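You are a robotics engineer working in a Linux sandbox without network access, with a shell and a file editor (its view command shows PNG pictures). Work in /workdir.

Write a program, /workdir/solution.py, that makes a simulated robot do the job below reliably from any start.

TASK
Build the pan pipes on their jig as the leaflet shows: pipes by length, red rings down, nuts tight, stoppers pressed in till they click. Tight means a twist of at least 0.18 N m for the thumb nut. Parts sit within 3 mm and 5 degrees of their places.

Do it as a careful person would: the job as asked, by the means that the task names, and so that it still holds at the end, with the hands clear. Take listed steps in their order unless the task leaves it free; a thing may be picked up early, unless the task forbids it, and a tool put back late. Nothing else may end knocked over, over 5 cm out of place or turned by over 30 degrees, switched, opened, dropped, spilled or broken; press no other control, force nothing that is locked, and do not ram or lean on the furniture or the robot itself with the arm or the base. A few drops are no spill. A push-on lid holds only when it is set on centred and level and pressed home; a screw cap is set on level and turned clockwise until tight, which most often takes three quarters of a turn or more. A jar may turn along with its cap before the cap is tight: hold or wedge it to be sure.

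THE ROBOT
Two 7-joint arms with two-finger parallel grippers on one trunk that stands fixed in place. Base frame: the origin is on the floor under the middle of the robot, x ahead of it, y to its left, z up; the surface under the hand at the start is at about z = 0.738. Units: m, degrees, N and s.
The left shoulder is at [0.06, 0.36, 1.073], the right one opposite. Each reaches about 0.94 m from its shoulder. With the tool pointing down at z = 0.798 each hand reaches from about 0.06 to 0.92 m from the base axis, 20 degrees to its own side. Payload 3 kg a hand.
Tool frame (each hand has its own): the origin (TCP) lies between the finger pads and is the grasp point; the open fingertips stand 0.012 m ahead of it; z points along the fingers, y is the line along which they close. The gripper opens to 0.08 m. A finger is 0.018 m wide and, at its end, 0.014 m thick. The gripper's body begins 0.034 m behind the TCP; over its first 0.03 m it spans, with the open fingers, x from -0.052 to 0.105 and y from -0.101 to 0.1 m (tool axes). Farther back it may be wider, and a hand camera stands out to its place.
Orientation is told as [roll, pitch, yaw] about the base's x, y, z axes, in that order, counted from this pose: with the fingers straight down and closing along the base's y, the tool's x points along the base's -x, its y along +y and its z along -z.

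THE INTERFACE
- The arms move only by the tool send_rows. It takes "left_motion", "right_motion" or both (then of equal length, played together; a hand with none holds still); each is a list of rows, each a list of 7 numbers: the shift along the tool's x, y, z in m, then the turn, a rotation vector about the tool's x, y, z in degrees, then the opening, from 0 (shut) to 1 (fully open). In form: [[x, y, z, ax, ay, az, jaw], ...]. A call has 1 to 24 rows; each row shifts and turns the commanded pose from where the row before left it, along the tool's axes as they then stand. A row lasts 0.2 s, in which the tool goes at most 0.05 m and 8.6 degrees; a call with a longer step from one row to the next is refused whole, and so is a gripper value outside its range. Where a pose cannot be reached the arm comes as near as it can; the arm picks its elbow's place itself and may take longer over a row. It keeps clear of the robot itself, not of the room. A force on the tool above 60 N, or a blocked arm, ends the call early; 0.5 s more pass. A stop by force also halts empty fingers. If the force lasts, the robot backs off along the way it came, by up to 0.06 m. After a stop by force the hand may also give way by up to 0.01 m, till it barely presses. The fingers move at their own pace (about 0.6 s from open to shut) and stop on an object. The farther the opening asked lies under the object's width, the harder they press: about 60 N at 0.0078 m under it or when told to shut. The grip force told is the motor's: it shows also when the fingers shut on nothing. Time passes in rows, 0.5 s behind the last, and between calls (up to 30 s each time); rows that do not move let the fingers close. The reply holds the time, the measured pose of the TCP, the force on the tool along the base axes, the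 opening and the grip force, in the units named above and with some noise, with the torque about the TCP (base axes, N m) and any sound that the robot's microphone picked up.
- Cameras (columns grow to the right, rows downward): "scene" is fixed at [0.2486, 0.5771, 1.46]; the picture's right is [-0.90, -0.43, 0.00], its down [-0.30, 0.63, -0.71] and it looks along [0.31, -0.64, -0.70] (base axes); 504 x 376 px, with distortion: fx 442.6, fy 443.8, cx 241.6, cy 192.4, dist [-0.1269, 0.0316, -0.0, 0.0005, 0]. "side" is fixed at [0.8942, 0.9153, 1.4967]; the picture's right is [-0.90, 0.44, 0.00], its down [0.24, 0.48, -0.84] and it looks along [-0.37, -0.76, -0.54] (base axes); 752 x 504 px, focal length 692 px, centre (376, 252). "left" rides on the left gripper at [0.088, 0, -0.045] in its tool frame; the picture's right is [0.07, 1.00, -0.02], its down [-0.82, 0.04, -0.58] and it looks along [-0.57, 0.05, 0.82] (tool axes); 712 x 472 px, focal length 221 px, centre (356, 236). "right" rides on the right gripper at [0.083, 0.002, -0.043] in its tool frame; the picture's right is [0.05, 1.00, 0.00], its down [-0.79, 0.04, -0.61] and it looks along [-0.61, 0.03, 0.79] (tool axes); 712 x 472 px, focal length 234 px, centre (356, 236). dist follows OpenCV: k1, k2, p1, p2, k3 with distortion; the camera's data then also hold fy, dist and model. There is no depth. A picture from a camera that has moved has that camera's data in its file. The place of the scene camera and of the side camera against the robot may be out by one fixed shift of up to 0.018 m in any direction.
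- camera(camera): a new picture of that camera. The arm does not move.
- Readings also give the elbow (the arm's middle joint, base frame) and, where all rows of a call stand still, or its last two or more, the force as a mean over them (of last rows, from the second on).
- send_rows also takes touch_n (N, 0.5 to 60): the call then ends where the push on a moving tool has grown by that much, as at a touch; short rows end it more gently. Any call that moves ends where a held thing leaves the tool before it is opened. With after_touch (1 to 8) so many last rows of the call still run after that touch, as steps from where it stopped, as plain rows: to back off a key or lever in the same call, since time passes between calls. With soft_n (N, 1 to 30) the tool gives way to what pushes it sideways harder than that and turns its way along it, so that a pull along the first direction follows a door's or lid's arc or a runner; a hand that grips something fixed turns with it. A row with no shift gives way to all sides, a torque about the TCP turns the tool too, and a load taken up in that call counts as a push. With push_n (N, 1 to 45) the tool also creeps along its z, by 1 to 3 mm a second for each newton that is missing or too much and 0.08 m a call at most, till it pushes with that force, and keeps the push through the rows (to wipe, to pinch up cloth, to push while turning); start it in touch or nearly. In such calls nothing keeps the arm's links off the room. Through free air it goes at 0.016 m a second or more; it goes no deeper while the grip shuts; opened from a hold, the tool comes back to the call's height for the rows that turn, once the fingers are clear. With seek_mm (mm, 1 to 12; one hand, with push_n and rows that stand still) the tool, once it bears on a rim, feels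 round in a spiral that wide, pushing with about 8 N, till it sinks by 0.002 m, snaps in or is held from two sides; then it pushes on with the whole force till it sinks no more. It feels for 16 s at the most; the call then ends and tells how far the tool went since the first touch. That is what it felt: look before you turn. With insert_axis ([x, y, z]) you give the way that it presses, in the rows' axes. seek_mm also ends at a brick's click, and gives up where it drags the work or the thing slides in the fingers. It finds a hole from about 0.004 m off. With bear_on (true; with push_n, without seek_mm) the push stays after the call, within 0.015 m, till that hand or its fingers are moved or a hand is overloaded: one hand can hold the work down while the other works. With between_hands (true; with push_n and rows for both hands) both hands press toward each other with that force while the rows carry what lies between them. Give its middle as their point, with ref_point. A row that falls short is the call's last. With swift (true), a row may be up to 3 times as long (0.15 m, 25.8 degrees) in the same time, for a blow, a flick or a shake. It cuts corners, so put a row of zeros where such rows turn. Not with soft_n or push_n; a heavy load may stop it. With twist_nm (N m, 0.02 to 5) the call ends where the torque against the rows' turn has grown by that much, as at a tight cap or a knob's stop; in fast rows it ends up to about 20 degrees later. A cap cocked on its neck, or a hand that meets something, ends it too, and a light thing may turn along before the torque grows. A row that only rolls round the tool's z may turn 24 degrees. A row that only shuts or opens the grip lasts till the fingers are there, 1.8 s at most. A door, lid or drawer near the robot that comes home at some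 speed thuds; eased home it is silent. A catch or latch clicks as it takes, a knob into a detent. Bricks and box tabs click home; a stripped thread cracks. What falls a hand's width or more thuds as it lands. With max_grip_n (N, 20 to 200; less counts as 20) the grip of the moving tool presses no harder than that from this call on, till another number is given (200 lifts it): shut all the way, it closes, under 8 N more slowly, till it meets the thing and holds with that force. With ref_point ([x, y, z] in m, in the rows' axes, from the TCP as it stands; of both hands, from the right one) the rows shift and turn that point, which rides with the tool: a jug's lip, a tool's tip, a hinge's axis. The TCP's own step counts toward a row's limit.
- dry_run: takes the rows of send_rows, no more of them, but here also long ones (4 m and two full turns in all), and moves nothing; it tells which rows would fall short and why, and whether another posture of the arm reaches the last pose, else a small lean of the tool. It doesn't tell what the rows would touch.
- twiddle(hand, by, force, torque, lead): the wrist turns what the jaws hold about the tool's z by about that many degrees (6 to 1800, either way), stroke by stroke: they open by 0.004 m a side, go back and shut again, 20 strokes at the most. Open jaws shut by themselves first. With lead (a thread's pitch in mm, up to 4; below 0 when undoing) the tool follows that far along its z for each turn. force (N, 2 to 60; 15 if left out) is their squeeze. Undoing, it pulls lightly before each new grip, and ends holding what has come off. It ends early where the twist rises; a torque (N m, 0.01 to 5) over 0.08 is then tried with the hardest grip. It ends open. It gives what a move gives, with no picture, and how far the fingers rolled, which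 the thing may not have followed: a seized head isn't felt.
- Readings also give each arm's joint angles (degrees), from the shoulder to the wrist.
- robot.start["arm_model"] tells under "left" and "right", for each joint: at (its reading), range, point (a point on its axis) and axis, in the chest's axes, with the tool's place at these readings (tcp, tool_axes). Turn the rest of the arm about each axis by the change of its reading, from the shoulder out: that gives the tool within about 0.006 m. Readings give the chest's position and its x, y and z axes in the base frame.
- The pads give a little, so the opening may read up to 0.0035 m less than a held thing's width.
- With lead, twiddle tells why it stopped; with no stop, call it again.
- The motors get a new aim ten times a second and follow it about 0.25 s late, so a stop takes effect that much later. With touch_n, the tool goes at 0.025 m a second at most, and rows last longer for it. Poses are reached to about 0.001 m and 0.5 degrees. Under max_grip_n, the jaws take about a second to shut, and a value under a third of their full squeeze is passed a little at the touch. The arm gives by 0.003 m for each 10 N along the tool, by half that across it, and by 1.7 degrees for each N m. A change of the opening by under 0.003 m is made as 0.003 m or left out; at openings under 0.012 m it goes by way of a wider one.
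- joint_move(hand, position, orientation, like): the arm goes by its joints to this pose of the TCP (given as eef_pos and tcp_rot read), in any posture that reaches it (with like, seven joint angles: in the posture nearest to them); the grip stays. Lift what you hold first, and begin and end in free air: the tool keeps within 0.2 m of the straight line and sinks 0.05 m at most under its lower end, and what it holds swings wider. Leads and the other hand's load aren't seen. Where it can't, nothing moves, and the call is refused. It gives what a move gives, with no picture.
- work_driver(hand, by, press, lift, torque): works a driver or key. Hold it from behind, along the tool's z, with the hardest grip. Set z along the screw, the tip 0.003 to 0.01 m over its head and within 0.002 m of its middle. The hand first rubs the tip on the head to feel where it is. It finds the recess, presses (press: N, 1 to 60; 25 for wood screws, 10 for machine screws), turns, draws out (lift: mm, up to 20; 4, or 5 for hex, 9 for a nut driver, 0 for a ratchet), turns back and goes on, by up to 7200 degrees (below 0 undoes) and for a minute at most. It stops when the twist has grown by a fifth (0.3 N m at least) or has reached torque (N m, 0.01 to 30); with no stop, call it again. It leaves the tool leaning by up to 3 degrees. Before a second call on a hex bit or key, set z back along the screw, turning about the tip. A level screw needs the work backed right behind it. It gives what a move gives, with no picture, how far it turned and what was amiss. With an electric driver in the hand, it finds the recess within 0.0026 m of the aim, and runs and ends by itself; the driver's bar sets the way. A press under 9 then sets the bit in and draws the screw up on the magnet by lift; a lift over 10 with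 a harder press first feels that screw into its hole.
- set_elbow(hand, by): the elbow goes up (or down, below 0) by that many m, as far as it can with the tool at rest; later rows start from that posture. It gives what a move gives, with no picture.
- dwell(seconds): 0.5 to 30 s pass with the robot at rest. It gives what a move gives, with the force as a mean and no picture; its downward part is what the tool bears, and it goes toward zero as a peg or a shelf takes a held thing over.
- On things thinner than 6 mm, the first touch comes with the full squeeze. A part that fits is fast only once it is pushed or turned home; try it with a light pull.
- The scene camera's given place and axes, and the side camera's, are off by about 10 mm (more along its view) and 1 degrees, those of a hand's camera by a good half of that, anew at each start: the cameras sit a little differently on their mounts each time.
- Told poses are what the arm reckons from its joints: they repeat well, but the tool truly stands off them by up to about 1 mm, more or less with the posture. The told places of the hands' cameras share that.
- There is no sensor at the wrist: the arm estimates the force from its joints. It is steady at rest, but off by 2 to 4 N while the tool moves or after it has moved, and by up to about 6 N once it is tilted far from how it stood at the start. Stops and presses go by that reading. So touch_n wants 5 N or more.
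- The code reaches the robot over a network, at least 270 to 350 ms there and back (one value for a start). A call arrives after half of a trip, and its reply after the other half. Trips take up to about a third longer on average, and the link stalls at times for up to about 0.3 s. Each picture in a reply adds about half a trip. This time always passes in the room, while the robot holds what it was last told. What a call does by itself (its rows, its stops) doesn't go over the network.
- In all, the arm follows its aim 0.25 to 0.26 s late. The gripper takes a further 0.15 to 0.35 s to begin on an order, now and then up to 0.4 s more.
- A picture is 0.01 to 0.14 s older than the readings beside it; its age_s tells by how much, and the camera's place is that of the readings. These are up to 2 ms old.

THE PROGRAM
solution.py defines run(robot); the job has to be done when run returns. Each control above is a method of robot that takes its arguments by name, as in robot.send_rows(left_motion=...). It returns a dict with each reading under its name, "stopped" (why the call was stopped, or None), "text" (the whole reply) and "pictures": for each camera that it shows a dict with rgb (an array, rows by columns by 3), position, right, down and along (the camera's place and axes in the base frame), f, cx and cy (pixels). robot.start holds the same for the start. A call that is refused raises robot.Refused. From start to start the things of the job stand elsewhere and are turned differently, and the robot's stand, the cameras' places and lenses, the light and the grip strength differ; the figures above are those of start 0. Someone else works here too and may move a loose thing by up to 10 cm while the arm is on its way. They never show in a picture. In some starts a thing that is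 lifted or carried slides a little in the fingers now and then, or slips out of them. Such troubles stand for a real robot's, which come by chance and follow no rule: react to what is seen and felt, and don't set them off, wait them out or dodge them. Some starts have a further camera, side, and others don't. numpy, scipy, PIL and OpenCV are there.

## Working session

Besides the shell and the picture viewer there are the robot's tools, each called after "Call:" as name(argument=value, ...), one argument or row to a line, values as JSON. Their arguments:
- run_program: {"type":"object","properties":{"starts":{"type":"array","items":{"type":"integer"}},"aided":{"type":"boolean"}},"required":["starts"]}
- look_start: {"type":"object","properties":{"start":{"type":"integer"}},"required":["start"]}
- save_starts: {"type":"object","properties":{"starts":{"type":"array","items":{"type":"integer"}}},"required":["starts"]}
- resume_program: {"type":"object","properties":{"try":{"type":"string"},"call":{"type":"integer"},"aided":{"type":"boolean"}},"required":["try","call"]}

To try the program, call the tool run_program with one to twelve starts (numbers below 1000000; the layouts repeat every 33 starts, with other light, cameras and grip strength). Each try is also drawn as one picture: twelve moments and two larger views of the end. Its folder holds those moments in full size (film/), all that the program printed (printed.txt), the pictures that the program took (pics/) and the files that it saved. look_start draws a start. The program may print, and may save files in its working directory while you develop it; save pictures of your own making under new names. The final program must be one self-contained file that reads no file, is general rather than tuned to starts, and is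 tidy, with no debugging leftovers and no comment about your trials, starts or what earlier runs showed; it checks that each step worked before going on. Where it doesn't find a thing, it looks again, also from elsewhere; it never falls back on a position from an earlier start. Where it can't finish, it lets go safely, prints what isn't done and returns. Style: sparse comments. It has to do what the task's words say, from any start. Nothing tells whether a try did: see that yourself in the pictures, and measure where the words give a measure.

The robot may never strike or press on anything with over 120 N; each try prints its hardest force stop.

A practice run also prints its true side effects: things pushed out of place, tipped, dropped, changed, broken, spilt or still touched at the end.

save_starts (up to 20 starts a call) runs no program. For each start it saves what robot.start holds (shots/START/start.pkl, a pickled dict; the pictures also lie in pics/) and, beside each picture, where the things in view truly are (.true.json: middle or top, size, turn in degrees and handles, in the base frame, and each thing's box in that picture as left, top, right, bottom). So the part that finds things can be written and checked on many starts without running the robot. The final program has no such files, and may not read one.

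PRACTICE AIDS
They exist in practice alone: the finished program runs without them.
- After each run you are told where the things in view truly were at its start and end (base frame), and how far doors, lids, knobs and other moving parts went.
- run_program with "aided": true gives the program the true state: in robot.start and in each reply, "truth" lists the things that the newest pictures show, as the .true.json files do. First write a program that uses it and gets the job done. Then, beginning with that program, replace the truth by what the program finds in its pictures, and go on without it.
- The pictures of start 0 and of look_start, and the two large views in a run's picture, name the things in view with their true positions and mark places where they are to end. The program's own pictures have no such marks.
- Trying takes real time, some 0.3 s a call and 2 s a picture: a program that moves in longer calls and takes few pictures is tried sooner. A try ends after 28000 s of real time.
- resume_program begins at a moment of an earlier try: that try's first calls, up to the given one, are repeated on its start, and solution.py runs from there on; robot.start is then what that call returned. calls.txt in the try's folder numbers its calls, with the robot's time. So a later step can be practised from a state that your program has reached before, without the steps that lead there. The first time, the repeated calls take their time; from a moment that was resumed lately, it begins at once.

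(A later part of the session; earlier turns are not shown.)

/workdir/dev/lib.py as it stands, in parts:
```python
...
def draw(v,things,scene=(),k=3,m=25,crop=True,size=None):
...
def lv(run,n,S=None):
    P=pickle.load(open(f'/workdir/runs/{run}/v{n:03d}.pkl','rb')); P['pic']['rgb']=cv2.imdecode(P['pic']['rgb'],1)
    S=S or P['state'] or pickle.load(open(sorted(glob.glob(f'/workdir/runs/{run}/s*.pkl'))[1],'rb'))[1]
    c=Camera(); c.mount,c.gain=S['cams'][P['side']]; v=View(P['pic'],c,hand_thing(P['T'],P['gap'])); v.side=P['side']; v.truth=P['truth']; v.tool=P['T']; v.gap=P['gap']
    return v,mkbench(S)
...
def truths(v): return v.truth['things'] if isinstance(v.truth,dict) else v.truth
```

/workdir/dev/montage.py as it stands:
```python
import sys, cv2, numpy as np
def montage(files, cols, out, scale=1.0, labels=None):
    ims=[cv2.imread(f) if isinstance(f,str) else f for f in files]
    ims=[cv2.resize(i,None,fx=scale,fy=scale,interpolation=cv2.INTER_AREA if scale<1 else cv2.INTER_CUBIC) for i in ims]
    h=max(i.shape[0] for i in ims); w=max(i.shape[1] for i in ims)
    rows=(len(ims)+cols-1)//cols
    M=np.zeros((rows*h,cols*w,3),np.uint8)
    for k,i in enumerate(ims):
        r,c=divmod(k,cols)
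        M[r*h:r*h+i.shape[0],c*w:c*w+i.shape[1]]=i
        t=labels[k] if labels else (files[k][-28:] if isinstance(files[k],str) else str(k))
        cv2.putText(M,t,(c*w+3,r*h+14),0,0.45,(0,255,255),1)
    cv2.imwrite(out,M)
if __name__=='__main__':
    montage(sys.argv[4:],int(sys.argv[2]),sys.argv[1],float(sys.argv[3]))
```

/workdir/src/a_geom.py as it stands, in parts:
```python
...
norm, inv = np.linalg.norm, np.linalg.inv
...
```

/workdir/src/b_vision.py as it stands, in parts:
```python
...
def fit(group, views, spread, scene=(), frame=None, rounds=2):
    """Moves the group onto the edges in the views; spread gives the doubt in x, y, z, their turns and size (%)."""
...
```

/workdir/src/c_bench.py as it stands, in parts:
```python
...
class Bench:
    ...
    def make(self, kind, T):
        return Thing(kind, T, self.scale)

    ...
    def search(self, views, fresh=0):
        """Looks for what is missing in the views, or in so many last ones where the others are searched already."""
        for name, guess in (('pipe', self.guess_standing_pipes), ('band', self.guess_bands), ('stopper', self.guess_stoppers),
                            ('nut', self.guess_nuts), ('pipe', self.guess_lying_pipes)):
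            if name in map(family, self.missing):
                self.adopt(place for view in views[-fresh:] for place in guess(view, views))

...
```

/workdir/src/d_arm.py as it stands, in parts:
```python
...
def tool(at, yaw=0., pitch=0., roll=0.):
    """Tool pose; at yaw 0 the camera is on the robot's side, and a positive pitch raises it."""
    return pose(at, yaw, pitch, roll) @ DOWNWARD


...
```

```bash
cd /workdir/dev && cat sm lf lib.py; ./sm 012_start8 | cut -c1-260
```

```text
#!/usr/bin/env python3
# sm RUN [fromcall] : one line per step
import sys,re
a=int(sys.argv[2]) if len(sys.argv)>2 else 0
cur=None;out=[]
for l in open(f'/workdir/runs/{sys.argv[1]}/log.txt'):
    w=l.split()
    if len(w)<3 or not w[1].startswith('#') or int(w[1][1:])<a: continue
    k=w[2]
    if k=='STEP': out.append(f"{w[1]} {float(w[0]):.0f}s "+' '.join(w[3:-2]).replace('the ','').replace('stopper of pipe','stop')+':')
    elif not out: continue
    elif k=='PLAN':
        m=re.search(r"\('(\w)\w+', '([\w ]+)', (-?\d), 'cost (\d+)'.*'(build|rest)'",l); out[-1]+=f" [{m[1]}{m[3]} c{m[4]}"+('' if m[5]=='build' else ' rest '+m[2])+']' if m else ' [None]'
    elif k=='descend' and abs(float(w[4]))>1.5: out[-1]+=' d'+w[4]
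    elif k=='TROUBLE': out[-1]+=' !'+l[l.index('(')+1:].strip()[:60]
    elif k in('GONE','MISSED'): out[-1]+=' '+k
    elif k=='NOT': out[-1]+=' UNSEATED'+re.search(r' (0\.\d\d)',l)[1]
    elif k=='seated': out[-1]+=' ok'+re.search(r' 0(\.\d\d)',l)[1]
    elif k in('picked','inserted') and w[3]=='False': out[-1]+=' no'+k[0]
    elif k=='work' and w[4]=='False': out[-1]+=' NOWORK'
    elif k=='look' and w[-1]=='look_at': out[-1]+='*'
    elif k=='.':
        for s in('snap','thud','crack','out of reach'):
            if s in l: out[-1]+=' <'+s+'>'
    elif k=='END': out.append(l.strip())
print('\n'.join(o[:330] for o in out))
#!/bin/bash
W=400 /workdir/dev/lg $1 $2 $3 a | sed -E 's/^ ?[0-9.]+ //; s/ Tz [-0-9.]+//; s/(\] \[[^]]*\] \[[^]]*\]) .*(right_|_force|angles).*/\1/; s/row [0-9]+ \([a-z]+ hand\):(.{12}).{1,40}/STOP\1/; s/hand out of reach, approached as far as the arm can//' | cut -c1-${4:-170}; echo
import glob,pickle,time,sys,os
sys.path.insert(0,'/workdir/dev')
exec('\n\n'.join(open(f).read() for f in sorted(glob.glob('/workdir/src/[a-y]_*.py'))))
from montage import montage
np.set_printoptions(precision=2,suppress=True,linewidth=170)
_FLIP=np.diag([-1.,1,-1,1])
def mkcam(cal=None):
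    c=Camera()
    if cal is not None: c.mount=twist(np.r_[cal[:3]*1000,np.degrees(cal[3:6])])
    return c
def loadv(pat,cams):
    V=[]
    for f in sorted(glob.glob('/workdir/runs/'+pat)):
        P=pickle.load(open(f,'rb')); h='left' if '_left_' in f else 'right'; r=P['readings']
        T=pose(np.array(r[h+'_eef_pos'])*1000,*r[h+'_tcp_rot'][::-1])@_FLIP
        v=View(P,cams[h],hand_thing(T,r[h+'_finger_gap']*1000)); v.side=h; v.name=os.path.basename(f)[:-4]; v.truth=P.get('truth'); V.append(v)
    return V
def bgr(a): return np.ascontiguousarray(np.clip(a,0,255).astype(np.uint8)[...,::-1])
def draw(v,things,scene=(),k=3,m=25,crop=True,size=None):
    g=v.camera.gain if v.camera.gain is not None else 1.2
    uv=np.vstack([Trace([t],v,list(scene)+list(things)).uv for t in things]+[np.zeros((0,2))])
    if size and len(uv): k=float(np.clip(size/(np.ptp(uv,axis=0).max()+14),.3,8)); m=int(7*k)
    im=cv2.resize(bgr(v.rgb*g*1.1),None,fx=k,fy=k,interpolation=cv2.INTER_CUBIC); uv=(uv+.5)*k-.5
    for u in uv: cv2.circle(im,tuple(int(round(x)) for x in u),1 if k>1.5 else 0,(255,255,0),-1)
    if crop and len(uv):
        lo=np.maximum(uv.min(0).astype(int)-m,0); hi=uv.max(0).astype(int)+m; im=im[lo[1]:hi[1],lo[0]:hi[0]]
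    elif crop: im=cv2.resize(im,(150,100))
    return cv2.rotate(im,cv2.ROTATE_180)
CAL5=pickle.load(open('/workdir/dev/cal5.pkl','rb')); FR=pickle.load(open('/workdir/dev/frames.pkl','rb'))
STARTS=[1,3,4,7,8,14,17,18,33,36,43,67]
def load5(st):
    cams={h:mkcam(CAL5[st,h]) for h in('left','right')}
    V=loadv(f'005_start{st}/p*.pkl',cams); c,u,s=FR[st]
    rings=Thing('rings',pose(np.array(c)*1000-[0,0,10.2*s],heading(u)),s)
    for h in cams:
        g=rings.world([(x,y,0) for x in range(-200,201,10) for y in range(-50,51,10)])
        cams[h].gain=128/np.median(np.vstack([sample(v.rgb,v.project(g[v.shows(g)])) for v in V if v.side==h and 'cal' in v.name]),0)
    return V,rings
def load0(pat):
    cams={h:mkcam(np.load(f'/workdir/dev/cal0_{h}.npy')) for h in('left','right')}
    C=loadv('004_start0/p0[01][02]*cal.pkl',cams)
    rings=Thing('rings',pose([603.2,-24.1,747.7],82.78)@pose([0,100,0]),.975)
    for h in cams:
        g=rings.world([(x,y,0) for x in range(-200,201,10) for y in range(-50,51,10)])
        cams[h].gain=128/np.median(np.vstack([sample(v.rgb,v.project(g[v.shows(g)])) for v in C if v.side==h]),0)
    return loadv(pat,cams),rings
def drawm(v,things,scene=(),size=300):
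    T=Trace(list(things),v,scene); uv=T.uv
    w=T.weight; T.weight=np.eye(len(uv)); sc=T.match()[0]
    k=float(np.clip(size/(np.ptp(uv,axis=0).max()+10),.3,10)); m=int(5*k)
    lo=np.maximum(uv.min(0).astype(int)-5,0); hi=uv.max(0).astype(int)+6
    im=cv2.resize(bgr(v.rgb*v.camera.gain*1.2)[lo[1]:hi[1],lo[0]:hi[0]],None,fx=k,fy=k,interpolation=cv2.INTER_CUBIC)
    for u,s in zip((uv-lo+.5)*k-.5,sc): cv2.circle(im,tuple(int(round(x)) for x in u),1,(255,255,0) if s>.5 else (0,255,255) if s>.25 else (255,0,255),-1)
    return cv2.rotate(im,cv2.ROTATE_180)
def mkbench(S):
    b=Bench(Thing('rings',*S['rings'])); b.built,b.loose,b.held=([b.make(*x) for x in S[k]] for k in('built','loose','held')); b.jig=b.built[0]; return b
def lv(run,n,S=None):
    P=pickle.load(open(f'/workdir/runs/{run}/v{n:03d}.pkl','rb')); P['pic']['rgb']=cv2.imdecode(P['pic']['rgb'],1)
    S=S or P['state'] or pickle.load(open(sorted(glob.glob(f'/workdir/runs/{run}/s*.pkl'))[1],'rb'))[1]
    c=Camera(); c.mount,c.gain=S['cams'][P['side']]; v=View(P['pic'],c,hand_thing(P['T'],P['gap'])); v.side=P['side']; v.truth=P['truth']; v.tool=P['T']; v.gap=P['gap']
    return v,mkbench(S)
def full(v,things=(),scene=(),k=1): return draw(v,list(things),scene,k=k,crop=False)
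import re
def looks(run,who,step=''):
    out=[];cur=''
    for l in open(f'/workdir/runs/{run}/log.txt'):
        if ' STEP ' in l: cur=l
        m=re.search(r'look v(\d+) \w+ '+who,l)
        if m and step in cur: out.append(int(m[1]))
    return out
def truths(v): return v.truth['things'] if isinstance(v.truth,dict) else v.truth
#0 0s find work:
#39 82s fit post band: [r1 c9] ok.68
#62 150s fit plain band: [l1 c13] <out of reach> MISSED ok.62
#87 203s fit right nut: [r1 c6] d12.1 noi d5.7 ok.66
#124 275s tighten right nut: ok.56
#192 413s fit left nut: [r1 c11 rest pipe 8] [r1 c4 rest pipe 4] [r1 c11] GONE nop [r1 c10] d6.4 ok.72
#255 540s tighten left nut: ok.59
#358 727s fit pipe 1: [r1 c4] ok.62
#380 768s fit pipe 2: [r1 c9] ok.60
#403 815s fit pipe 3: [l1 c8] d60.3 noi d60.5 noi d1.7 !'the pipe 3 is not held as planned') [l1 c8] nop [l1 c9] nop [l1 c12] noi ok.52
#492 991s fit pipe 4: [r1 c13] noi noi ok.55
#536 1082s fit pipe 5: [r1 c9] noi ok.58
#568 1144s fit pipe 6: [r1 c8] ok.63
#590 1189s fit pipe 7: [l1 c9] d1.8 ok.62
#615 1241s fit pipe 8: [r1 c8] ok.65
#640 1295s fit stop 1: [l1 c8] d1.7 ok.67
#664 1343s fit stop 2: [r1 c10] d2.5 ok.69
#690 1396s fit stop 3: [r1 c11] d2.0 ok.68
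#712 1437s fit stop 4: [r0 c13] d1.7 ok.42
#737 1485s fit stop 5: [r1 c13] d2.0 ok.58
#759 1525s fit stop 6: [r0 c9 rest stopper] d2.4 [r0 c11] nop [r0 c13] d2.5 ok.50
#804 1615s fit stop 7: [r0 c12 rest stopper] [r0 c12] nop [r0 c11] d1.9 ok.44
#849 1708s fit stop 8: [r0 c21 rest stopper] d2.0 [r0 c10] nop [r0 c11] d1.7 ok.45
#891 1795s press stop 1: d1.7 <snap> !'the right arm fell short') MISSED
#906 1828s press stop 2: d1.8 <snap> MISSED
#912 1842s press stop 3: <snap> MISSED
#918 1856s press stop 4: d1.6 <snap> MISSED
#924 1870s press stop 5: <snap> MISSED
#930 1883s press stop 6: <snap> MISSED
#936 1897s press stop 7: <snap> MISSED
#942 1911s press stop 8: <snap> MISSED
#948 1925s bring hands clear:
1931.6 #950 END real 2718s
```

```bash
cd /workdir/dev && ./lf 012_start8 891 925 200; ./lf 012_start8 712 737 200
```

```text
#891 look v191 right build_in
#891 seated stopper 0.45 err [-0.51 -1.03 -1.36]
#891 STEP press the stopper of pipe 1 real 2282s
#892 . r 17 [ 614.1 -48.7 1010. ] [85.0, -0.2, -0.4] F [3.1, -1.7, 1.5] gap 0.0 41.0 
#893 . r 10 {'touch_n': 6} [614.5 -48. 997.2] [85.0, -0.2, -0.4] F [3.2, -0.2, 3.2] gap 0.0 40.8 STOP the force o
#893 descend left 1.7 off [-0.4 0.43]
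#894 . r 6 {'push_n': 15} [615. -47.8 997. ] [85.5, -0.2, -0.3] F [3.0, 0.0, 14.6] gap 0.0 41.4 
#895 . r 6 {'push_n': 28} [616.2 -46.1 996.9] [85.5, -0.4, -0.8] F [2.0, -0.5, 29.5] gap 0.0 40.6 
#896 . r 6 {'push_n': 44} [617.3 -44.8 995.7] [85.5, -0.6, -1.3] F [1.9, -1.2, 44.7] gap 0.0 40.4 snap 
#897 . r 4 [614.3 -48. 996. ] [85.1, -0.2, -0.1] F [3.1, 0.0, 2.0] gap 0.0 40.8 
#897 TROUBLE Trouble('the right arm fell short') 
#898 . r 4 [614.4 -48.1 996. ] [85.1, -0.2, -0.1] F [3.2, 0.0, 1.0] gap 0.0 40.4 
#899 . r 4 [ 614.4 -48.2 1025.4] [85.0, -0.2, -0.1] F [1.6, -1.7, -0.3] gap 0.0 40.9 
#900 . l 4 [ 391.2 309.2 1102.6] [-0.4, 0.5, -0.2] F [1.4, -1.2, 0.3] gap 22.7 0.2 
#901 . r 5 [ 615.2 -47.9 1009.1] [85.4, 0.1, 0.0] F [2.0, -0.9, 0.6] gap 0.0 40.2 
#902 . r 10 {'touch_n': 6} [615.5 -47.5 996. ] [85.4, 0.0, -0.1] F [2.3, -1.4, 4.2] gap 0.0 40.7 
#902 descend left 0.5 off [0.6 0.93]
#903 . r 6 {'push_n': 15} [616.4 -47.3 995.8] [85.4, -0.1, -0.4] F [2.2, -1.3, 14.5] gap 0.0 40.5 
#904 . r 6 {'push_n': 28} [616.6 -46.2 995.8] [85.5, -0.2, -0.7] F [3.2, -1.0, 27.1] gap 0.0 40.2 
#905 . r 6 {'push_n': 44} [618.2 -45.5 995.5] [85.5, -0.4, -1.3] F [2.2, -1.7, 44.1] gap 0.0 40.3 
#906 . r 4 [615.2 -47.8 995.9] [85.5, -0.1, 0.0] F [3.3, 0.7, 1.9] gap 0.0 41.1 
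#906 MISSED [618.2 -45.5 1020.5 | 85.5 -0.4 -1.3] [615.2 -47.8 995.9 | 85.5 -0.1 0.0] [ 7.1 21. 24.7 103.7 -10.2 57.4 -49.6]
#906 STEP press the stopper of pipe 2 real 2388s
#907 . r 10 [613. -72.8 985.9] [85.5, 0.0, 0.0] F [3.5, -1.8, 0.3] gap 0.0 40.7 
#908 . r 10 {'touch_n': 6} [613.8 -72.1 973.9] [85.5, 0.0, 0.0] F [2.0, -1.3, 2.1] gap 0.0 41.4 STOP the force o
#908 descend left 1.8 off [ 0.73 -0.23]
#909 . r 6 {'push_n': 15} [614.2 -71.7 973.7] [85.1, 0.1, -0.4] F [2.1, -1.7, 13.8] gap 0.0 40.6 
#910 . r 6 {'push_n': 28} [615.6 -71.1 973.4] [85.1, 0.0, -0.8] F [1.2, -1.4, 27.4] gap 0.0 40.7 
#911 . r 6 {'push_n': 44} [616.7 -70.2 972.1] [85.1, -0.2, -1.3] F [1.9, -1.7, 43.6] gap 0.0 40.7 snap 
#912 . r 4 [613.9 -72.4 972.6] [85.2, 0.3, -0.1] F [2.2, 0.1, 3.6] gap 0.0 40.7 
#912 MISSED [616.7 -70.2 997.1 | 85.1 -0.2 -1.3] [613.9 -72.4 972.6 | 85.2 0.3 -0.1] [ 5.8 20.5 23.6 108. -10.4 53.6 -50.9]
#912 STEP press the stopper of pipe 3 real 2430s
#913 . r 10 [610.2 -96.2 967.5] [85.2, -0.2, 0.0] F [4.0, 0.4, 1.3] gap 0.0 40.5 
#914 . r 10 {'touch_n': 6} [610.9 -95.7 955.3] [85.2, -0.2, 0.0] F [2.9, -1.2, 3.1] gap 0.0 40.6 STOP the force o
#914 descend left 1.1 off [-0.29 0.44]
#915 . r 6 {'push_n': 15} [611.5 -95.4 955. ] [85.2, -0.3, -0.3] F [3.3, -1.3, 14.6] gap 0.0 40.5 
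#916 . r 6 {'push_n': 28} [612.6 -94.7 954.8] [85.2, -0.4, -0.8] F [2.6, -1.3, 28.8] gap 0.0 41.3 
#917 . r 6 {'push_n': 44} [615. -93.9 953.7] [85.3, -0.6, -1.3] F [1.7, -1.6, 43.1] gap 0.0 40.3 snap 
#918 . r 4 [610.5 -95.6 954.2] [85.2, -0.1, 0.2] F [3.7, -1.0, 3.5] gap 0.0 40.5 
#918 MISSED [615.0 -93.9 978.7 | 85.3 -0.6 -1.3] [610.5 -95.6 954.2 | 85.2 -0.1 0.2] [ 4.2 19.7 22.8 112. -9.6 50.3 -53.3]
#918 STEP press the stopper of pipe 4 real 2475s
#919 . r 12 [ 609. -119.5 939. ] [85.2, -0.1, 0.2] F [1.6, -1.0, 1.8] gap 0.0 40.7 
#920 . r 10 {'touch_n': 6} [ 609.8 -119.7 927.2] [85.3, -0.1, -0.1] F [2.0, 0.2, 5.6] gap 0.0 40.8 
#920 descend left 1.6 off [ 0.64 -0.04]
#921 . r 6 {'push_n': 15} [ 611.5 -118.9 927.1] [85.3, -0.2, -0.4] F [1.9, -0.9, 14.8] gap 0.0 40.4 
#922 . r 6 {'push_n': 28} [ 612.3 -117.5 926.7] [85.3, -0.3, -0.8] F [0.7, -1.5, 28.5] gap 0.0 40.9 
#923 . r 6 {'push_n': 44} [ 614.1 -117.2 925.7] [85.3, -0.4, -1.2] F [2.5, -1.3, 44.8] gap 0.0 40.3 snap 
#924 . r 4 [ 610.5 -120. 926.5] [85.5, 0.0, -0.3] F [3.8, 1.0, 1.9] gap 0.0 40.9 
#924 MISSED [614.1 -117.2 950.7 | 85.3 -0.4 -1.2] [610.5 -120.0 926.5 | 85.5 0.0 -0.3] [ 3. 20.4 21.5 115.6 -10.4 45.5 -54.9]
#924 STEP press the stopper of pipe 5 real 2522s
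#925 . r 11 [ 606.8 -144.1 926. ] [84.9, -0.3, 0.1] F [1.6, -0.8, -2.0] gap 0.0 40.9 

#712 look v146 right build_in
#712 seated stopper 0.68 
#712 STEP fit the stopper of pipe 4 real 1835s
#712 PLAN 1s ('right', 'stopper', 0, 'cost 13', 'at', [-156.0, 38.0, 8.0], '[451.4 -287.6 754.9 | -53.4 45.0 0.0]', 'open 29.3', 'build', '[608.7 -128.8 909.4 | 85.3 -48.0 0.0]')
#713 . r 24 [ 451. -287.7 954.1] [-53.3, 44.8, 0.0] F [3.3, -2.0, 1.7] gap 29.6 0.1 
#714 . r 6 [ 451. -287.6 870.1] [-53.3, 44.7, 0.0] F [3.8, -1.2, 0.5] gap 29.6 0.1 
#715 look v147 right observe
#716 . r 8 [ 452.3 -287.5 780.9] [-52.8, 44.7, 0.0] F [3.8, -1.4, 1.7] gap 29.6 0.0 
#717 look v148 right observe
#718 . r 2 [ 451.2 -286.8 777. ] [-54.4, 45.2, -0.3] F [4.2, -1.9, 1.9] gap 29.6 0.1 
#719 . r 2 [ 451.9 -287.6 776.8] [-53.7, 44.9, 0.6] F [4.8, -1.4, 2.7] gap 29.6 0.0 
#720 . r 2 [ 452.1 -287.6 776.8] [-54.3, 45.1, -0.3] F [4.6, -1.4, 2.6] gap 29.6 0.0 
#721 . r 10 {'touch_n': 6} [ 452.1 -287.5 755.6] [-54.3, 45.1, -0.3] F [3.8, -0.6, 2.0] gap 29.6 0.0 
#721 descend left 0.6 off [ 0.38 -0.28]
#722 . r 3 {'max_grip_n': 38} [ 452.1 -287.4 755.6] [-53.8, 45.1, -0.3] F [3.5, -0.9, 2.0] gap 16.0 38.7 
#723 . r 4 [ 452.3 -287.2 781.6] [-53.8, 45.1, -0.3] F [1.9, -1.1, -0.2] gap 16.0 38.1 
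#723 picked True [-0.15 0.74 -0.13 0.6 0. 0.03] gap 16.0 of 17.3
#724 . r 24 [ 612.5 -169. 988.9] [52.5, -25.7, -0.6] F [5.4, -0.7, -1.9] gap 16.0 37.6 
#725 . r 9 [ 662.9 -132.9 988.5] [85.3, -47.8, 0.0] F [4.1, -1.9, 0.2] gap 16.0 37.3 
#726 look v149 right follow_load
#726 load moved [-0.59 0.17 -0.47 -0.42 0.14 0.21] tip [-0.55 0.34 -0.49] score [0.59 0.65] 
#726 top moved [ 1.04 -0.01 0. ] 0.52
#727 . r 10 [ 609.3 -128. 927.8] [85.7, -48.1, -0.8] F [4.4, -0.2, -1.5] gap 16.0 38.3 
#728 look v150 right follow_load
#728 load moved [ 0.4 0.26 -0.21 0.01 0.04 -0.05] tip [ 0.42 0.25 -0.22] score [0.56 0.31] 
#728 top moved [ 0.14 0.32 -0.03] 0.53
#729 . r 2 [ 608.3 -127.7 923.7] [85.7, -48.1, -0.8] F [4.0, 0.5, -0.6] gap 16.0 38.0 
#730 . r 2 [ 609.5 -128.3 922.7] [86.2, -48.2, -0.8] F [4.3, 1.8, -0.7] gap 16.0 37.8 
#731 . r 2 [ 608.3 -127.8 922.7] [85.2, -48.4, -0.1] F [4.8, 1.4, -1.1] gap 16.0 38.0 
#732 . r 10 {'touch_n': 6} [ 608.6 -127.8 911.5] [85.2, -48.4, -0.1] F [6.3, 1.1, 0.2] gap 16.0 37.9 STOP the force o
#733 . r 4 {'touch_n': 8} [ 609.1 -128.3 910.8] [85.2, -48.4, -0.1] F [5.5, -0.3, 0.3] gap 16.0 38.1 STOP the force o
#733 descend left 1.7 off [ 0.16 -0.4 ]
#734 look v151 right follow_load
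#734 load moved [-0.54 -0.96 0.04 -0.09 -0.91 0.18] tip [-0.84 -0.91 0.17] score [0.35 0.3 ] 
#734 inserted True [ 0.37 -1.01 2.23 0.52 -1.13 0.01]
#735 . r 2 [ 608.6 -128.1 910.8] [85.2, -48.4, -0.1] F [5.8, 0.1, -0.1] gap 22.0 0.0 
#736 . r 5 [ 608.2 -128. 942. ] [85.2, -48.3, -0.1] F [5.0, 0.0, -1.1] gap 22.0 0.0 
#737 look v152 right build_in
#737 seated stopper 0.42 
#737 STEP fit the stopper of pipe 5 real 1899s
#737 PLAN 1s ('right', 'stopper', 1, 'cost 13', 'at', [45.0, -2.0, 11.0], '[506.5 -76.8 762.9 | 30.0 0.0 0.0]', 'open 29.3', 'build', '[607.4 -144.8 900.1 | 85.3 0.0 0.0]')
```

```bash
cd /workdir/dev && for r in 0 1 14; do ./sm 012_start$r | cut -c1-200; echo; done; ./lg 012_start8 403 470 | grep -E "load moved|descend" | cut -c1-150
```

```text
#0 0s find work:
#39 81s fit post band: [r1 c12] d2.9 noi ok.69
#72 167s fit plain band: [r1 c7] ok.66
#93 205s fit right nut: [l1 c11] MISSED d5.7 ok.80
#119 256s tighten right nut: ok.62
#222 440s fit left nut: [r1 c6] MISSED MISSED d5.6 ok.70
#248 492s tighten left nut: ok.64
#316 634s fit pipe 1: [l1 c3] MISSED ok.65
#340 684s fit pipe 2: [l1 c9] d55.1 noi d55.4 noi d56.6 noi d55.2 noi d55.3 noi d55.4 noi !'the pipe 2 is not held as planned') [l1 c8] d55.5 noi d2.2 !'the pipe 2 is not held as planned') MISSED [l1 
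#496 978s fit pipe 3: [r1 c9] ok.54
#520 1027s fit pipe 4: [r1 c12] ok.50
#542 1070s fit pipe 5: [r1 c9] noi ok.57
#575 1135s fit pipe 6: [r1 c8] ok.59
#597 1177s fit pipe 7: [l1 c8] MISSED ok.54
#622 1230s fit pipe 8: [l1 c11] d1.8 ok.71
#645 1276s fit stop 1: [r1 c5] ok.73
#669 1325s fit stop 2: [l1 c10] d2.6 noi d1.8 !'the stopper is not held as planned') <thud> [r1 c10] d-1.6 <thud> UNSEATED0.09**********
#765 1524s fit stop 3: [r0 c13] <out of reach> !'the right arm fell short') [r0 c11] d6.2 ok.46
#813 1621s fit stop 4: [r0 c20] MISSED d23.6 !'the fingers were stopped on the way to the stopper') [r0 c20 rest stopper] [r0 c12] d13.7 noi d6.3 ok.43
#882 1772s fit stop 5: [r0 c21 rest stopper] d23.0 !'the fingers were stopped on the way to the stopper') [r0 c23] MISSED d24.3 !'the fingers were stopped on the way to the stopper') [l0 c21 rest stop
1917.6 #928 END real 2573s

#0 0s find work:
#39 82s fit post band: [l1 c11] d4.8 noi d8.0 noi d5.0 noi d8.0 noi d7.9 noi d5.0 noi d4.6 noi d8.2 noi d5.2 noi d2.0 noi d5.1 noi d8.0 noi !'the post band does not go in') [l1 c8] d8.1 noi d5.2 noi d
#233 443s fit plain band: [l1 c9] ok.68
#255 484s fit right nut: [r1 c6] MISSED d7.0 ok.70
#281 537s tighten right nut: ok.63
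#374 735s fit left nut: [l1 c10] d6.8 ok.67
#399 784s tighten left nut: ok.62
#544 1063s fit pipe 1: [r1 c7] noi ok.62
#578 1134s fit pipe 2: [r1 c11] MISSED d22.9 noi !'no free way for the right arm')
#605 1197s let go: !'no free way for the right arm')
1214.6 #611 END real 1583s

#0 0s find work:
#39 79s fit post band: [r1 c10] ok.73
#60 145s fit plain band: [r1 c7] ok.68
#82 182s fit right nut: [r1 c4 rest pipe 8] [r1 c12] !'the grip missed the nut') [r1 c10] GONE nop [r1 c16] d4.8 ok.60
#139 287s tighten right nut: ok.56
#207 416s fit left nut: [l1 c3 rest pipe 1] [l1 c10] d4.4 ok.71
#252 503s tighten left nut: ok.60
#320 632s fit pipe 1: [r1 c4] MISSED ok.68
#344 679s fit pipe 2: [l1 c9] d2.5 ok.77
#369 730s fit pipe 3: [l1 c8] d55.7 noi d2.1 UNSEATED0.00** !'the pipe 3 did not stay in its place') [l1 c11] MISSED d56.0 noi d56.4 noi d56.3 noi d57.1 noi ok.60
#473 926s fit pipe 4: [r1 c12] ok.56
#497 976s fit pipe 5: [r1 c8] ok.50
#519 1017s fit pipe 6: [r1 c9] MISSED d22.2 noi d22.4 noi d22.7 noi ok.62
#571 1112s fit pipe 7: [l1 c10] MISSED d2.0 ok.49
#596 1164s fit pipe 8: [r1 c9] ok.69
#622 1218s fit stop 1: [l1 c9] MISSED MISSED ok.65
#647 1268s fit stop 2: [r0 c12] noi d9.0 noi d5.9 ok.54
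#692 1347s fit stop 3: [r1 c12] ok.78
#714 1387s fit stop 4: [r1 c14] d2.5 ok.54
#737 1429s fit stop 5: [r1 c13] ok.58
#759 1467s fit stop 6: [r0 c17] d2.8 UNSEATED0.30********* !'the stopper did not stay in its place') [r0 c15 rest stopper] MISSED d1.9 [r0 c11] MISSED !'the right arm fell short') MISSED [r0 c16] !'th
#958 1862s let go: MISSED
#970 1885s bring hands clear:
1890.5 #971 END real 2458s

 838.3 #413 descend left -0.3 off [-0.01 0.21]
 847.9 #417 load moved [ 1.43 0.23 0.05 0.37 -0.37 -0.11] tip [ 0.36 -0.83 0.05] score [0.55 0.56] err [-0.4 0.68 -0.02]
 851.4 #419 load moved [ 3.11 0.29 -1.44 0.06 1.06 0.14] tip [ 6.14 0.12 -1.47] score [0.5 0.59] err [0.95 4.7 1.24]
 859.7 #424 descend left 60.3 off [ 0.11 -0.46]
 865.1 #427 load moved [-0.38 -0.37 -0.09 0.11 -1.47 -0.08] tip [-4.53 -0.7 0.01] score [0.57 0.57] err [-0.1 1.66 1.5 ]
 868.7 #429 load moved [-0.29 0.13 0.13 0. 0.6 -0.17] tip [1.41 0.12 0.1 ] score [0.56 0.57] err [0.1 2.86 1.57]
 876.7 #434 descend left 60.5 off [-0.23 -0.31]
 882.1 #437 load moved [ 0.09 -0.4 -0.14 -0.04 -0.65 -0.07] tip [-1.74 -0.3 -0.11] score [0.55 0.55] err [-0.03 2.19 1.24]
 885.6 #439 load moved [-0.52 0.36 0.11 0.24 -0.34 -0.11] tip [-1.49 -0.32 0.11] score [0.51 0.52] err [0.12 0.85 0.95]
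 895.1 #443 descend left 1.7 off [-0.4 -0.32]
 910.1 #450 load moved [-0.23 0.09 0.07 -0.3 0.22 0.08] tip [0.39 0.93 0.08] score [0.58 0.56] err [-1.72 -0.14 0.62]
 912.5 #452 load moved [-0.09 0.18 -0.17 0.08 0.02 0.16] tip [-0.03 -0.04 -0.17] score [0.55 0.47] err [-1.22 -0.23 0.86]
 918.2 #454 descend left 1.3 off [-2.03 0.62]
 941.4 #468 descend left 0.0 off [-0.06 -0.49]
```

```bash
cd /workdir/dev && (./lg 012_start0 765 882; echo; ./lg 012_start14 647 692;  ./lg 012_start14 759 785; ./lg 012_start8 759 891) | grep -E "load moved|top moved|descend|picked True" | sed -E 's/^ *[0-9.]+ //; s/ tip \[[^]]*\]//; s/ off .*//' | cut -c1-130
```

```text
#774 descend left 0.1
#776 picked True [ 0.3 0.12 0.44 0.8 -0. 0.04] gap 15.0 of 16.2
#782 load moved [-0.82 0.13 0.3 0.2 1.12 -0.12] score [0.67 0.71] err [-0.65 0.29 -0.52]
#784 load moved [-0.63 0.04 0.1 0.04 1.14 0.05] score [0.67 0.68] err [-0.77 -0.25 -0.86]
#786 descend left -1.5
#797 descend left 0.1
#799 picked True [ 0.01 -0.34 1.27 -0.59 0. -0.03] gap 15.0 of 16.2
#802 load moved [-4.66 -0.2 1.25 0.09 10.77 -0.07] score [0.64 0.77] err [-0.11 2.51 0.76]
#802 top moved [4.63 1.22 0. ] 0.44
#804 load moved [-0.23 -0.02 0.18 -0.07 0.75 -0.03] score [0.69 0.69] err [-0.32 3.02 0.66]
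#804 top moved [-2.1 -1.34 1.23] 0.52
#809 descend left 6.2
#810 load moved [-0.07 -0.02 0.04 -0.02 -0.66 -0. ] score [0.53 0.07] err [0.39 3.02 1.33]
#823 descend left 23.6
#836 descend left 0.9
#838 picked True [ 1.09 -0.06 -0.87 -0. 0. -0. ] gap 15.1 of 16.0
#841 load moved [-0.55 -0.27 -0.52 0.25 0.11 -0.14] score [0.56 0.56] err [-1.8 0.51 -0.87]
#843 load moved [-0.09 0.03 0.17 0.19 -0.17 -0.15] score [0.57 0.57] err [-1.3 0.41 -0.94]
#845 descend left -1.4
#856 descend left 0.7
#858 picked True [ 0.64 0.21 -0.09 0.08 -0. 0. ] gap 15.0 of 16.2
#861 load moved [-5.47 -0.14 1.44 0.2 12.04 -0.12] score [0.58 0.72] err [-0.36 3.2 1.5 ]
#861 top moved [4.22 2.34 0. ] 0.50
#863 load moved [ 0.67 -0.01 -0.36 0.25 0.41 -0.12] score [0.66 0.66] err [-0.43 2.85 1.57]
#863 top moved [ 1.34 1.49 -0.92] 0.49
#868 descend left 13.7
#871 load moved [ 0.24 0.17 -0.02 0.08 0.86 -0.1 ] score [0.73 0.73] err [-0.16 2.61 1.11]
#871 top moved [ 2.77 -2.17 0. ] 0.43
#873 load moved [ 0.09 -0.06 0. 0.02 0.02 -0.03] score [0.48 0.48] err [-0.75 1.85 0.92]
#873 top moved [-6.57 -1.88 2.38] 0.53
#878 descend left 6.3
#879 load moved [ 1.11 0.16 0.26 -0.15 -2.39 -0.07] score [0.41 0.35] err [-0.54 1.89 0.54]
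#656 descend left 0.6
#658 picked True [ 0.08 0.35 -0.47 -2.35 0. -0.12] gap 14.8 of 16.2
#661 load moved [ 1.64 -0.12 1.29 -0. 1.99 0.06] score [0.64 0.65] 
#661 top moved [ 1.36 -0.99 0. ] 0.42
#663 load moved [ 0.58 0.07 -0.22 0. -0.23 0.06] score [0.44 0.31] 
#663 top moved [-2.53 1.7 1.15] 0.57
#667 descend left 1.5
#668 load moved [ 2.87 0.45 -2.5 0.25 14.9 -0.29] score [0.25 0.36] 
#671 load moved [-3.33 0.12 1.15 -0.1 -2.27 0.18] score [0.58 0.62] 
#671 top moved [-0.23 0.32 0. ] 0.57
#673 load moved [-1.34 -0.17 0.58 -0.16 0.6 0.02] score [0.47 0.06] 
#673 top moved [ 0.45 -0.3 -0.19] 0.50
#678 descend left 9.0
#681 load moved [-2.87 -0.2 3.09 -0.14 -2.73 0.11] score [0.54 0.64] 
#681 top moved [ 0.09 -0.31 0. ] 0.61
#683 load moved [ 0.02 -0.14 0.12 -0.03 -0.48 -0.02] score [0.64 0.07] 
#683 top moved [ 0.31 0.03 -0.05] 0.57
#688 descend left 5.9
#689 load moved [ 2.51 0.24 -1.11 0.5 -0.49 -0.34] score [0.49 0.09] 
#767 descend left -0.1
#769 picked True [-0.9 0.44 -0.38 1.13 0. 0.06] gap 15.0 of 16.2
#771 load moved [ 0.09 0.04 -0.3 -0.03 1.17 -0.01] score [0.54 0.55] 
#771 top moved [1.94 0.04 0. ] 0.46
#773 load moved [ 0.16 0.27 -0.26 -0.18 -0.64 0.08] score [0.45 0.35] 
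#773 top moved [-2.27 0.84 1.13] 0.54
#778 descend left 2.8
#779 load moved [-0.14 -0.25 -0.1 -0.58 1.72 0.2 ] score [0.35 0.08] 
#767 descend left -0.5
#769 picked True [-0.63 0.45 -0.5 1.43 0. 0.08] gap 16.1 of 17.0
#771 load moved [ 1.51 0.44 -0.61 -0.27 2.02 0.52] score [0.55 0.58] err [-1.48 0.62 1.67]
#773 load moved [ 0.75 -0.23 -0.56 -0.2 0.94 0.32] score [0.59 0.59] err [-2.69 1.07 1.34]
#776 descend left 2.4
#788 descend left 0.8
#790 picked True [-0.17 0.14 -0.29 -0.35 0. -0.02] gap 16.0 of 17.3
#793 load moved [-0.39 -0.03 -0.52 -0.44 0.23 0.21] score [0.65 0.66] err [-0.6 0.03 -0.38]
#793 top moved [ 1.88 -0.54 0. ] 0.57
#795 load moved [-0.79 0.31 -0.12 0.39 0.68 -0.3 ] score [0.55 0.57] err [ 0.06 0.48 -0.29]
#795 top moved [-1.03 -0. 0.5 ] 0.56
#800 descend left 2.5
#801 load moved [-0.09 0.18 0.59 0.17 0.93 -0.03] score [0.27 0.27] err [-0.72 0.35 -0.22]
#812 descend left -0.5
#814 picked True [ 0.08 0.56 -0.36 1.07 0. 0.06] gap 17.9 of 20.3
#816 load moved [ 0.1 0.56 -0.01 0.09 1.14 0.68] score [0.41 0.41] 
#818 load moved [-0.9 0.07 0.49 -0.04 -1.74 0.56] score [0.44 0.45] 
#820 descend left -0.2
#833 descend left -0.5
#835 picked True [-0.95 0.06 -0.5 -0.39 0. -0.02] gap 16.3 of 17.3
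#838 load moved [-0. 0.36 -0.79 -0.4 1.69 0.25] score [0.64 0.66] 
#838 top moved [ 1.23 -0.7 0. ] 0.46
#840 load moved [-1.55 -0.63 0.47 -0.43 -0.96 0.19] score [0.41 0.13] 
#840 top moved [-0.83 0.86 0.52] 0.50
#845 descend left 1.9
#846 load moved [-0.04 0.5 0.33 0.37 1.61 -0.17] score [0.3 0.31] 
#857 descend left 0.0
#859 picked True [-0.18 0.79 -0.47 3. 0. 0.16] gap 21.7 of 24.1
#861 load moved [ 1.8 0.61 -1.31 0.01 2.72 -0.22] score [0.57 0.58] err [-0.4 1.23 1.25]
#863 load moved [ 0.78 0.32 -0.62 -0.03 0.48 -0.2 ] score [0.55 0.55] err [-1.51 1.86 1.83]
#865 descend left 2.0
#877 descend left -0.4
#879 picked True [-0.69 0.25 -0.23 0.47 -0. 0.02] gap 15.9 of 17.3
#882 load moved [-0.1 0.63 -0.6 -0.15 0.98 0.11] score [0.63 0.63] err [-0.67 -0.68 -0.3 ]
#882 top moved [ 1.17 -0.65 0. ] 0.54
#884 load moved [-0.39 -0.42 0.08 0.15 -0.19 -0.04] score [0.49 0.5 ] err [-0.01 0.18 -0.64]
#884 top moved [-0.73 0.63 0.49] 0.50
#887 descend left 1.7
#888 load moved [ 0.27 0.27 -0.29 -0.03 1.26 -0.17] score [0.27 0.27] err [-0.23 -0.91 -0.84]
```

```bash
cd /workdir/dev && grep -E "#(802|861) .*look" ../runs/012_start0/log.txt; grep -E "#(661|771) .*look" ../runs/012_start14/log.txt; grep -E "#(793|882) .*look" ../runs/012_start8/log.txt
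cat > t20.py <<'E'
from lib import *
ims=[]
for run,calls in (('012_start0',(802,861)),('012_start14',(661,771)),('012_start8',(793,882))):
    for c in calls:
        n=[int(re.search(r'look v(\d+)',l)[1]) for l in open(f'/workdir/runs/{run}/log.txt') if f'#{c} ' in l and 'look v' in l][0]
        v,b=lv(run,n); t=b.held[0]
        tr=sorted(((norm(t.middle-np.array(x['centre'])*1000),x) for x in truths(v) if 'centre' in x),key=lambda p:p[0])[0]
        if tr[0]<12: print(run,c,'prior err tool',(t.middle-np.array(tr[1]['centre'])*1000)@v.tool[:3,:3],'world',t.middle-np.array(tr[1]['centre'])*1000,{k:w for k,w in tr[1].items() if k not in('centre','box','name')})
        ims.append(draw(v,[t],size=260))
        s=b.make(t.kind,t.T); fit([s],[v],(3,.4,4,.3,6,.3),b.things,v.tool,3); ims.append(draw(v,[s],size=260))
montage(ims,6,'/tmp/m.png')
E
OMP_NUM_THREADS=1 python3 t20.py
```

```text
1605.6 #802   look v164 right follow_load
1742.6 #861   look v176 right follow_load
1302.2 #661   look v136 right follow_load
1491.7 #771   look v165 right follow_load
1598.1 #793   look v166 right follow_load
1780.9 #882   look v188 right follow_load
012_start0 802 prior err tool [0.36 0.65 0.35] world [-0.64  0.1  -0.5 ] {'size': [0.017, 0.017, 0.022], 'yaw': -87.0, 'tilt': 1, 'foot_top_z': [0.994, 1.016]}
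012_start0 861 prior err tool [-0.21  0.1   0.15] world [-0.14  0.24  0.05] {'size': [0.017, 0.017, 0.022], 'yaw': -73.0, 'tilt': 1, 'foot_top_z': [0.968, 0.99]}
012_start8 793 prior err tool [0.44 0.46 0.98] world [-0.6   0.2  -0.99] {'size': [0.018, 0.018, 0.023], 'yaw': -56.0, 'tilt': 1, 'foot_top_z': [0.935, 0.959]}
012_start8 882 prior err tool [ 0.65 -0.05  0.32] world [ 0.03 -0.26 -0.68] {'size': [0.018, 0.018, 0.023], 'yaw': -117.0, 'tilt': 1, 'foot_top_z': [0.915, 0.938]}
```

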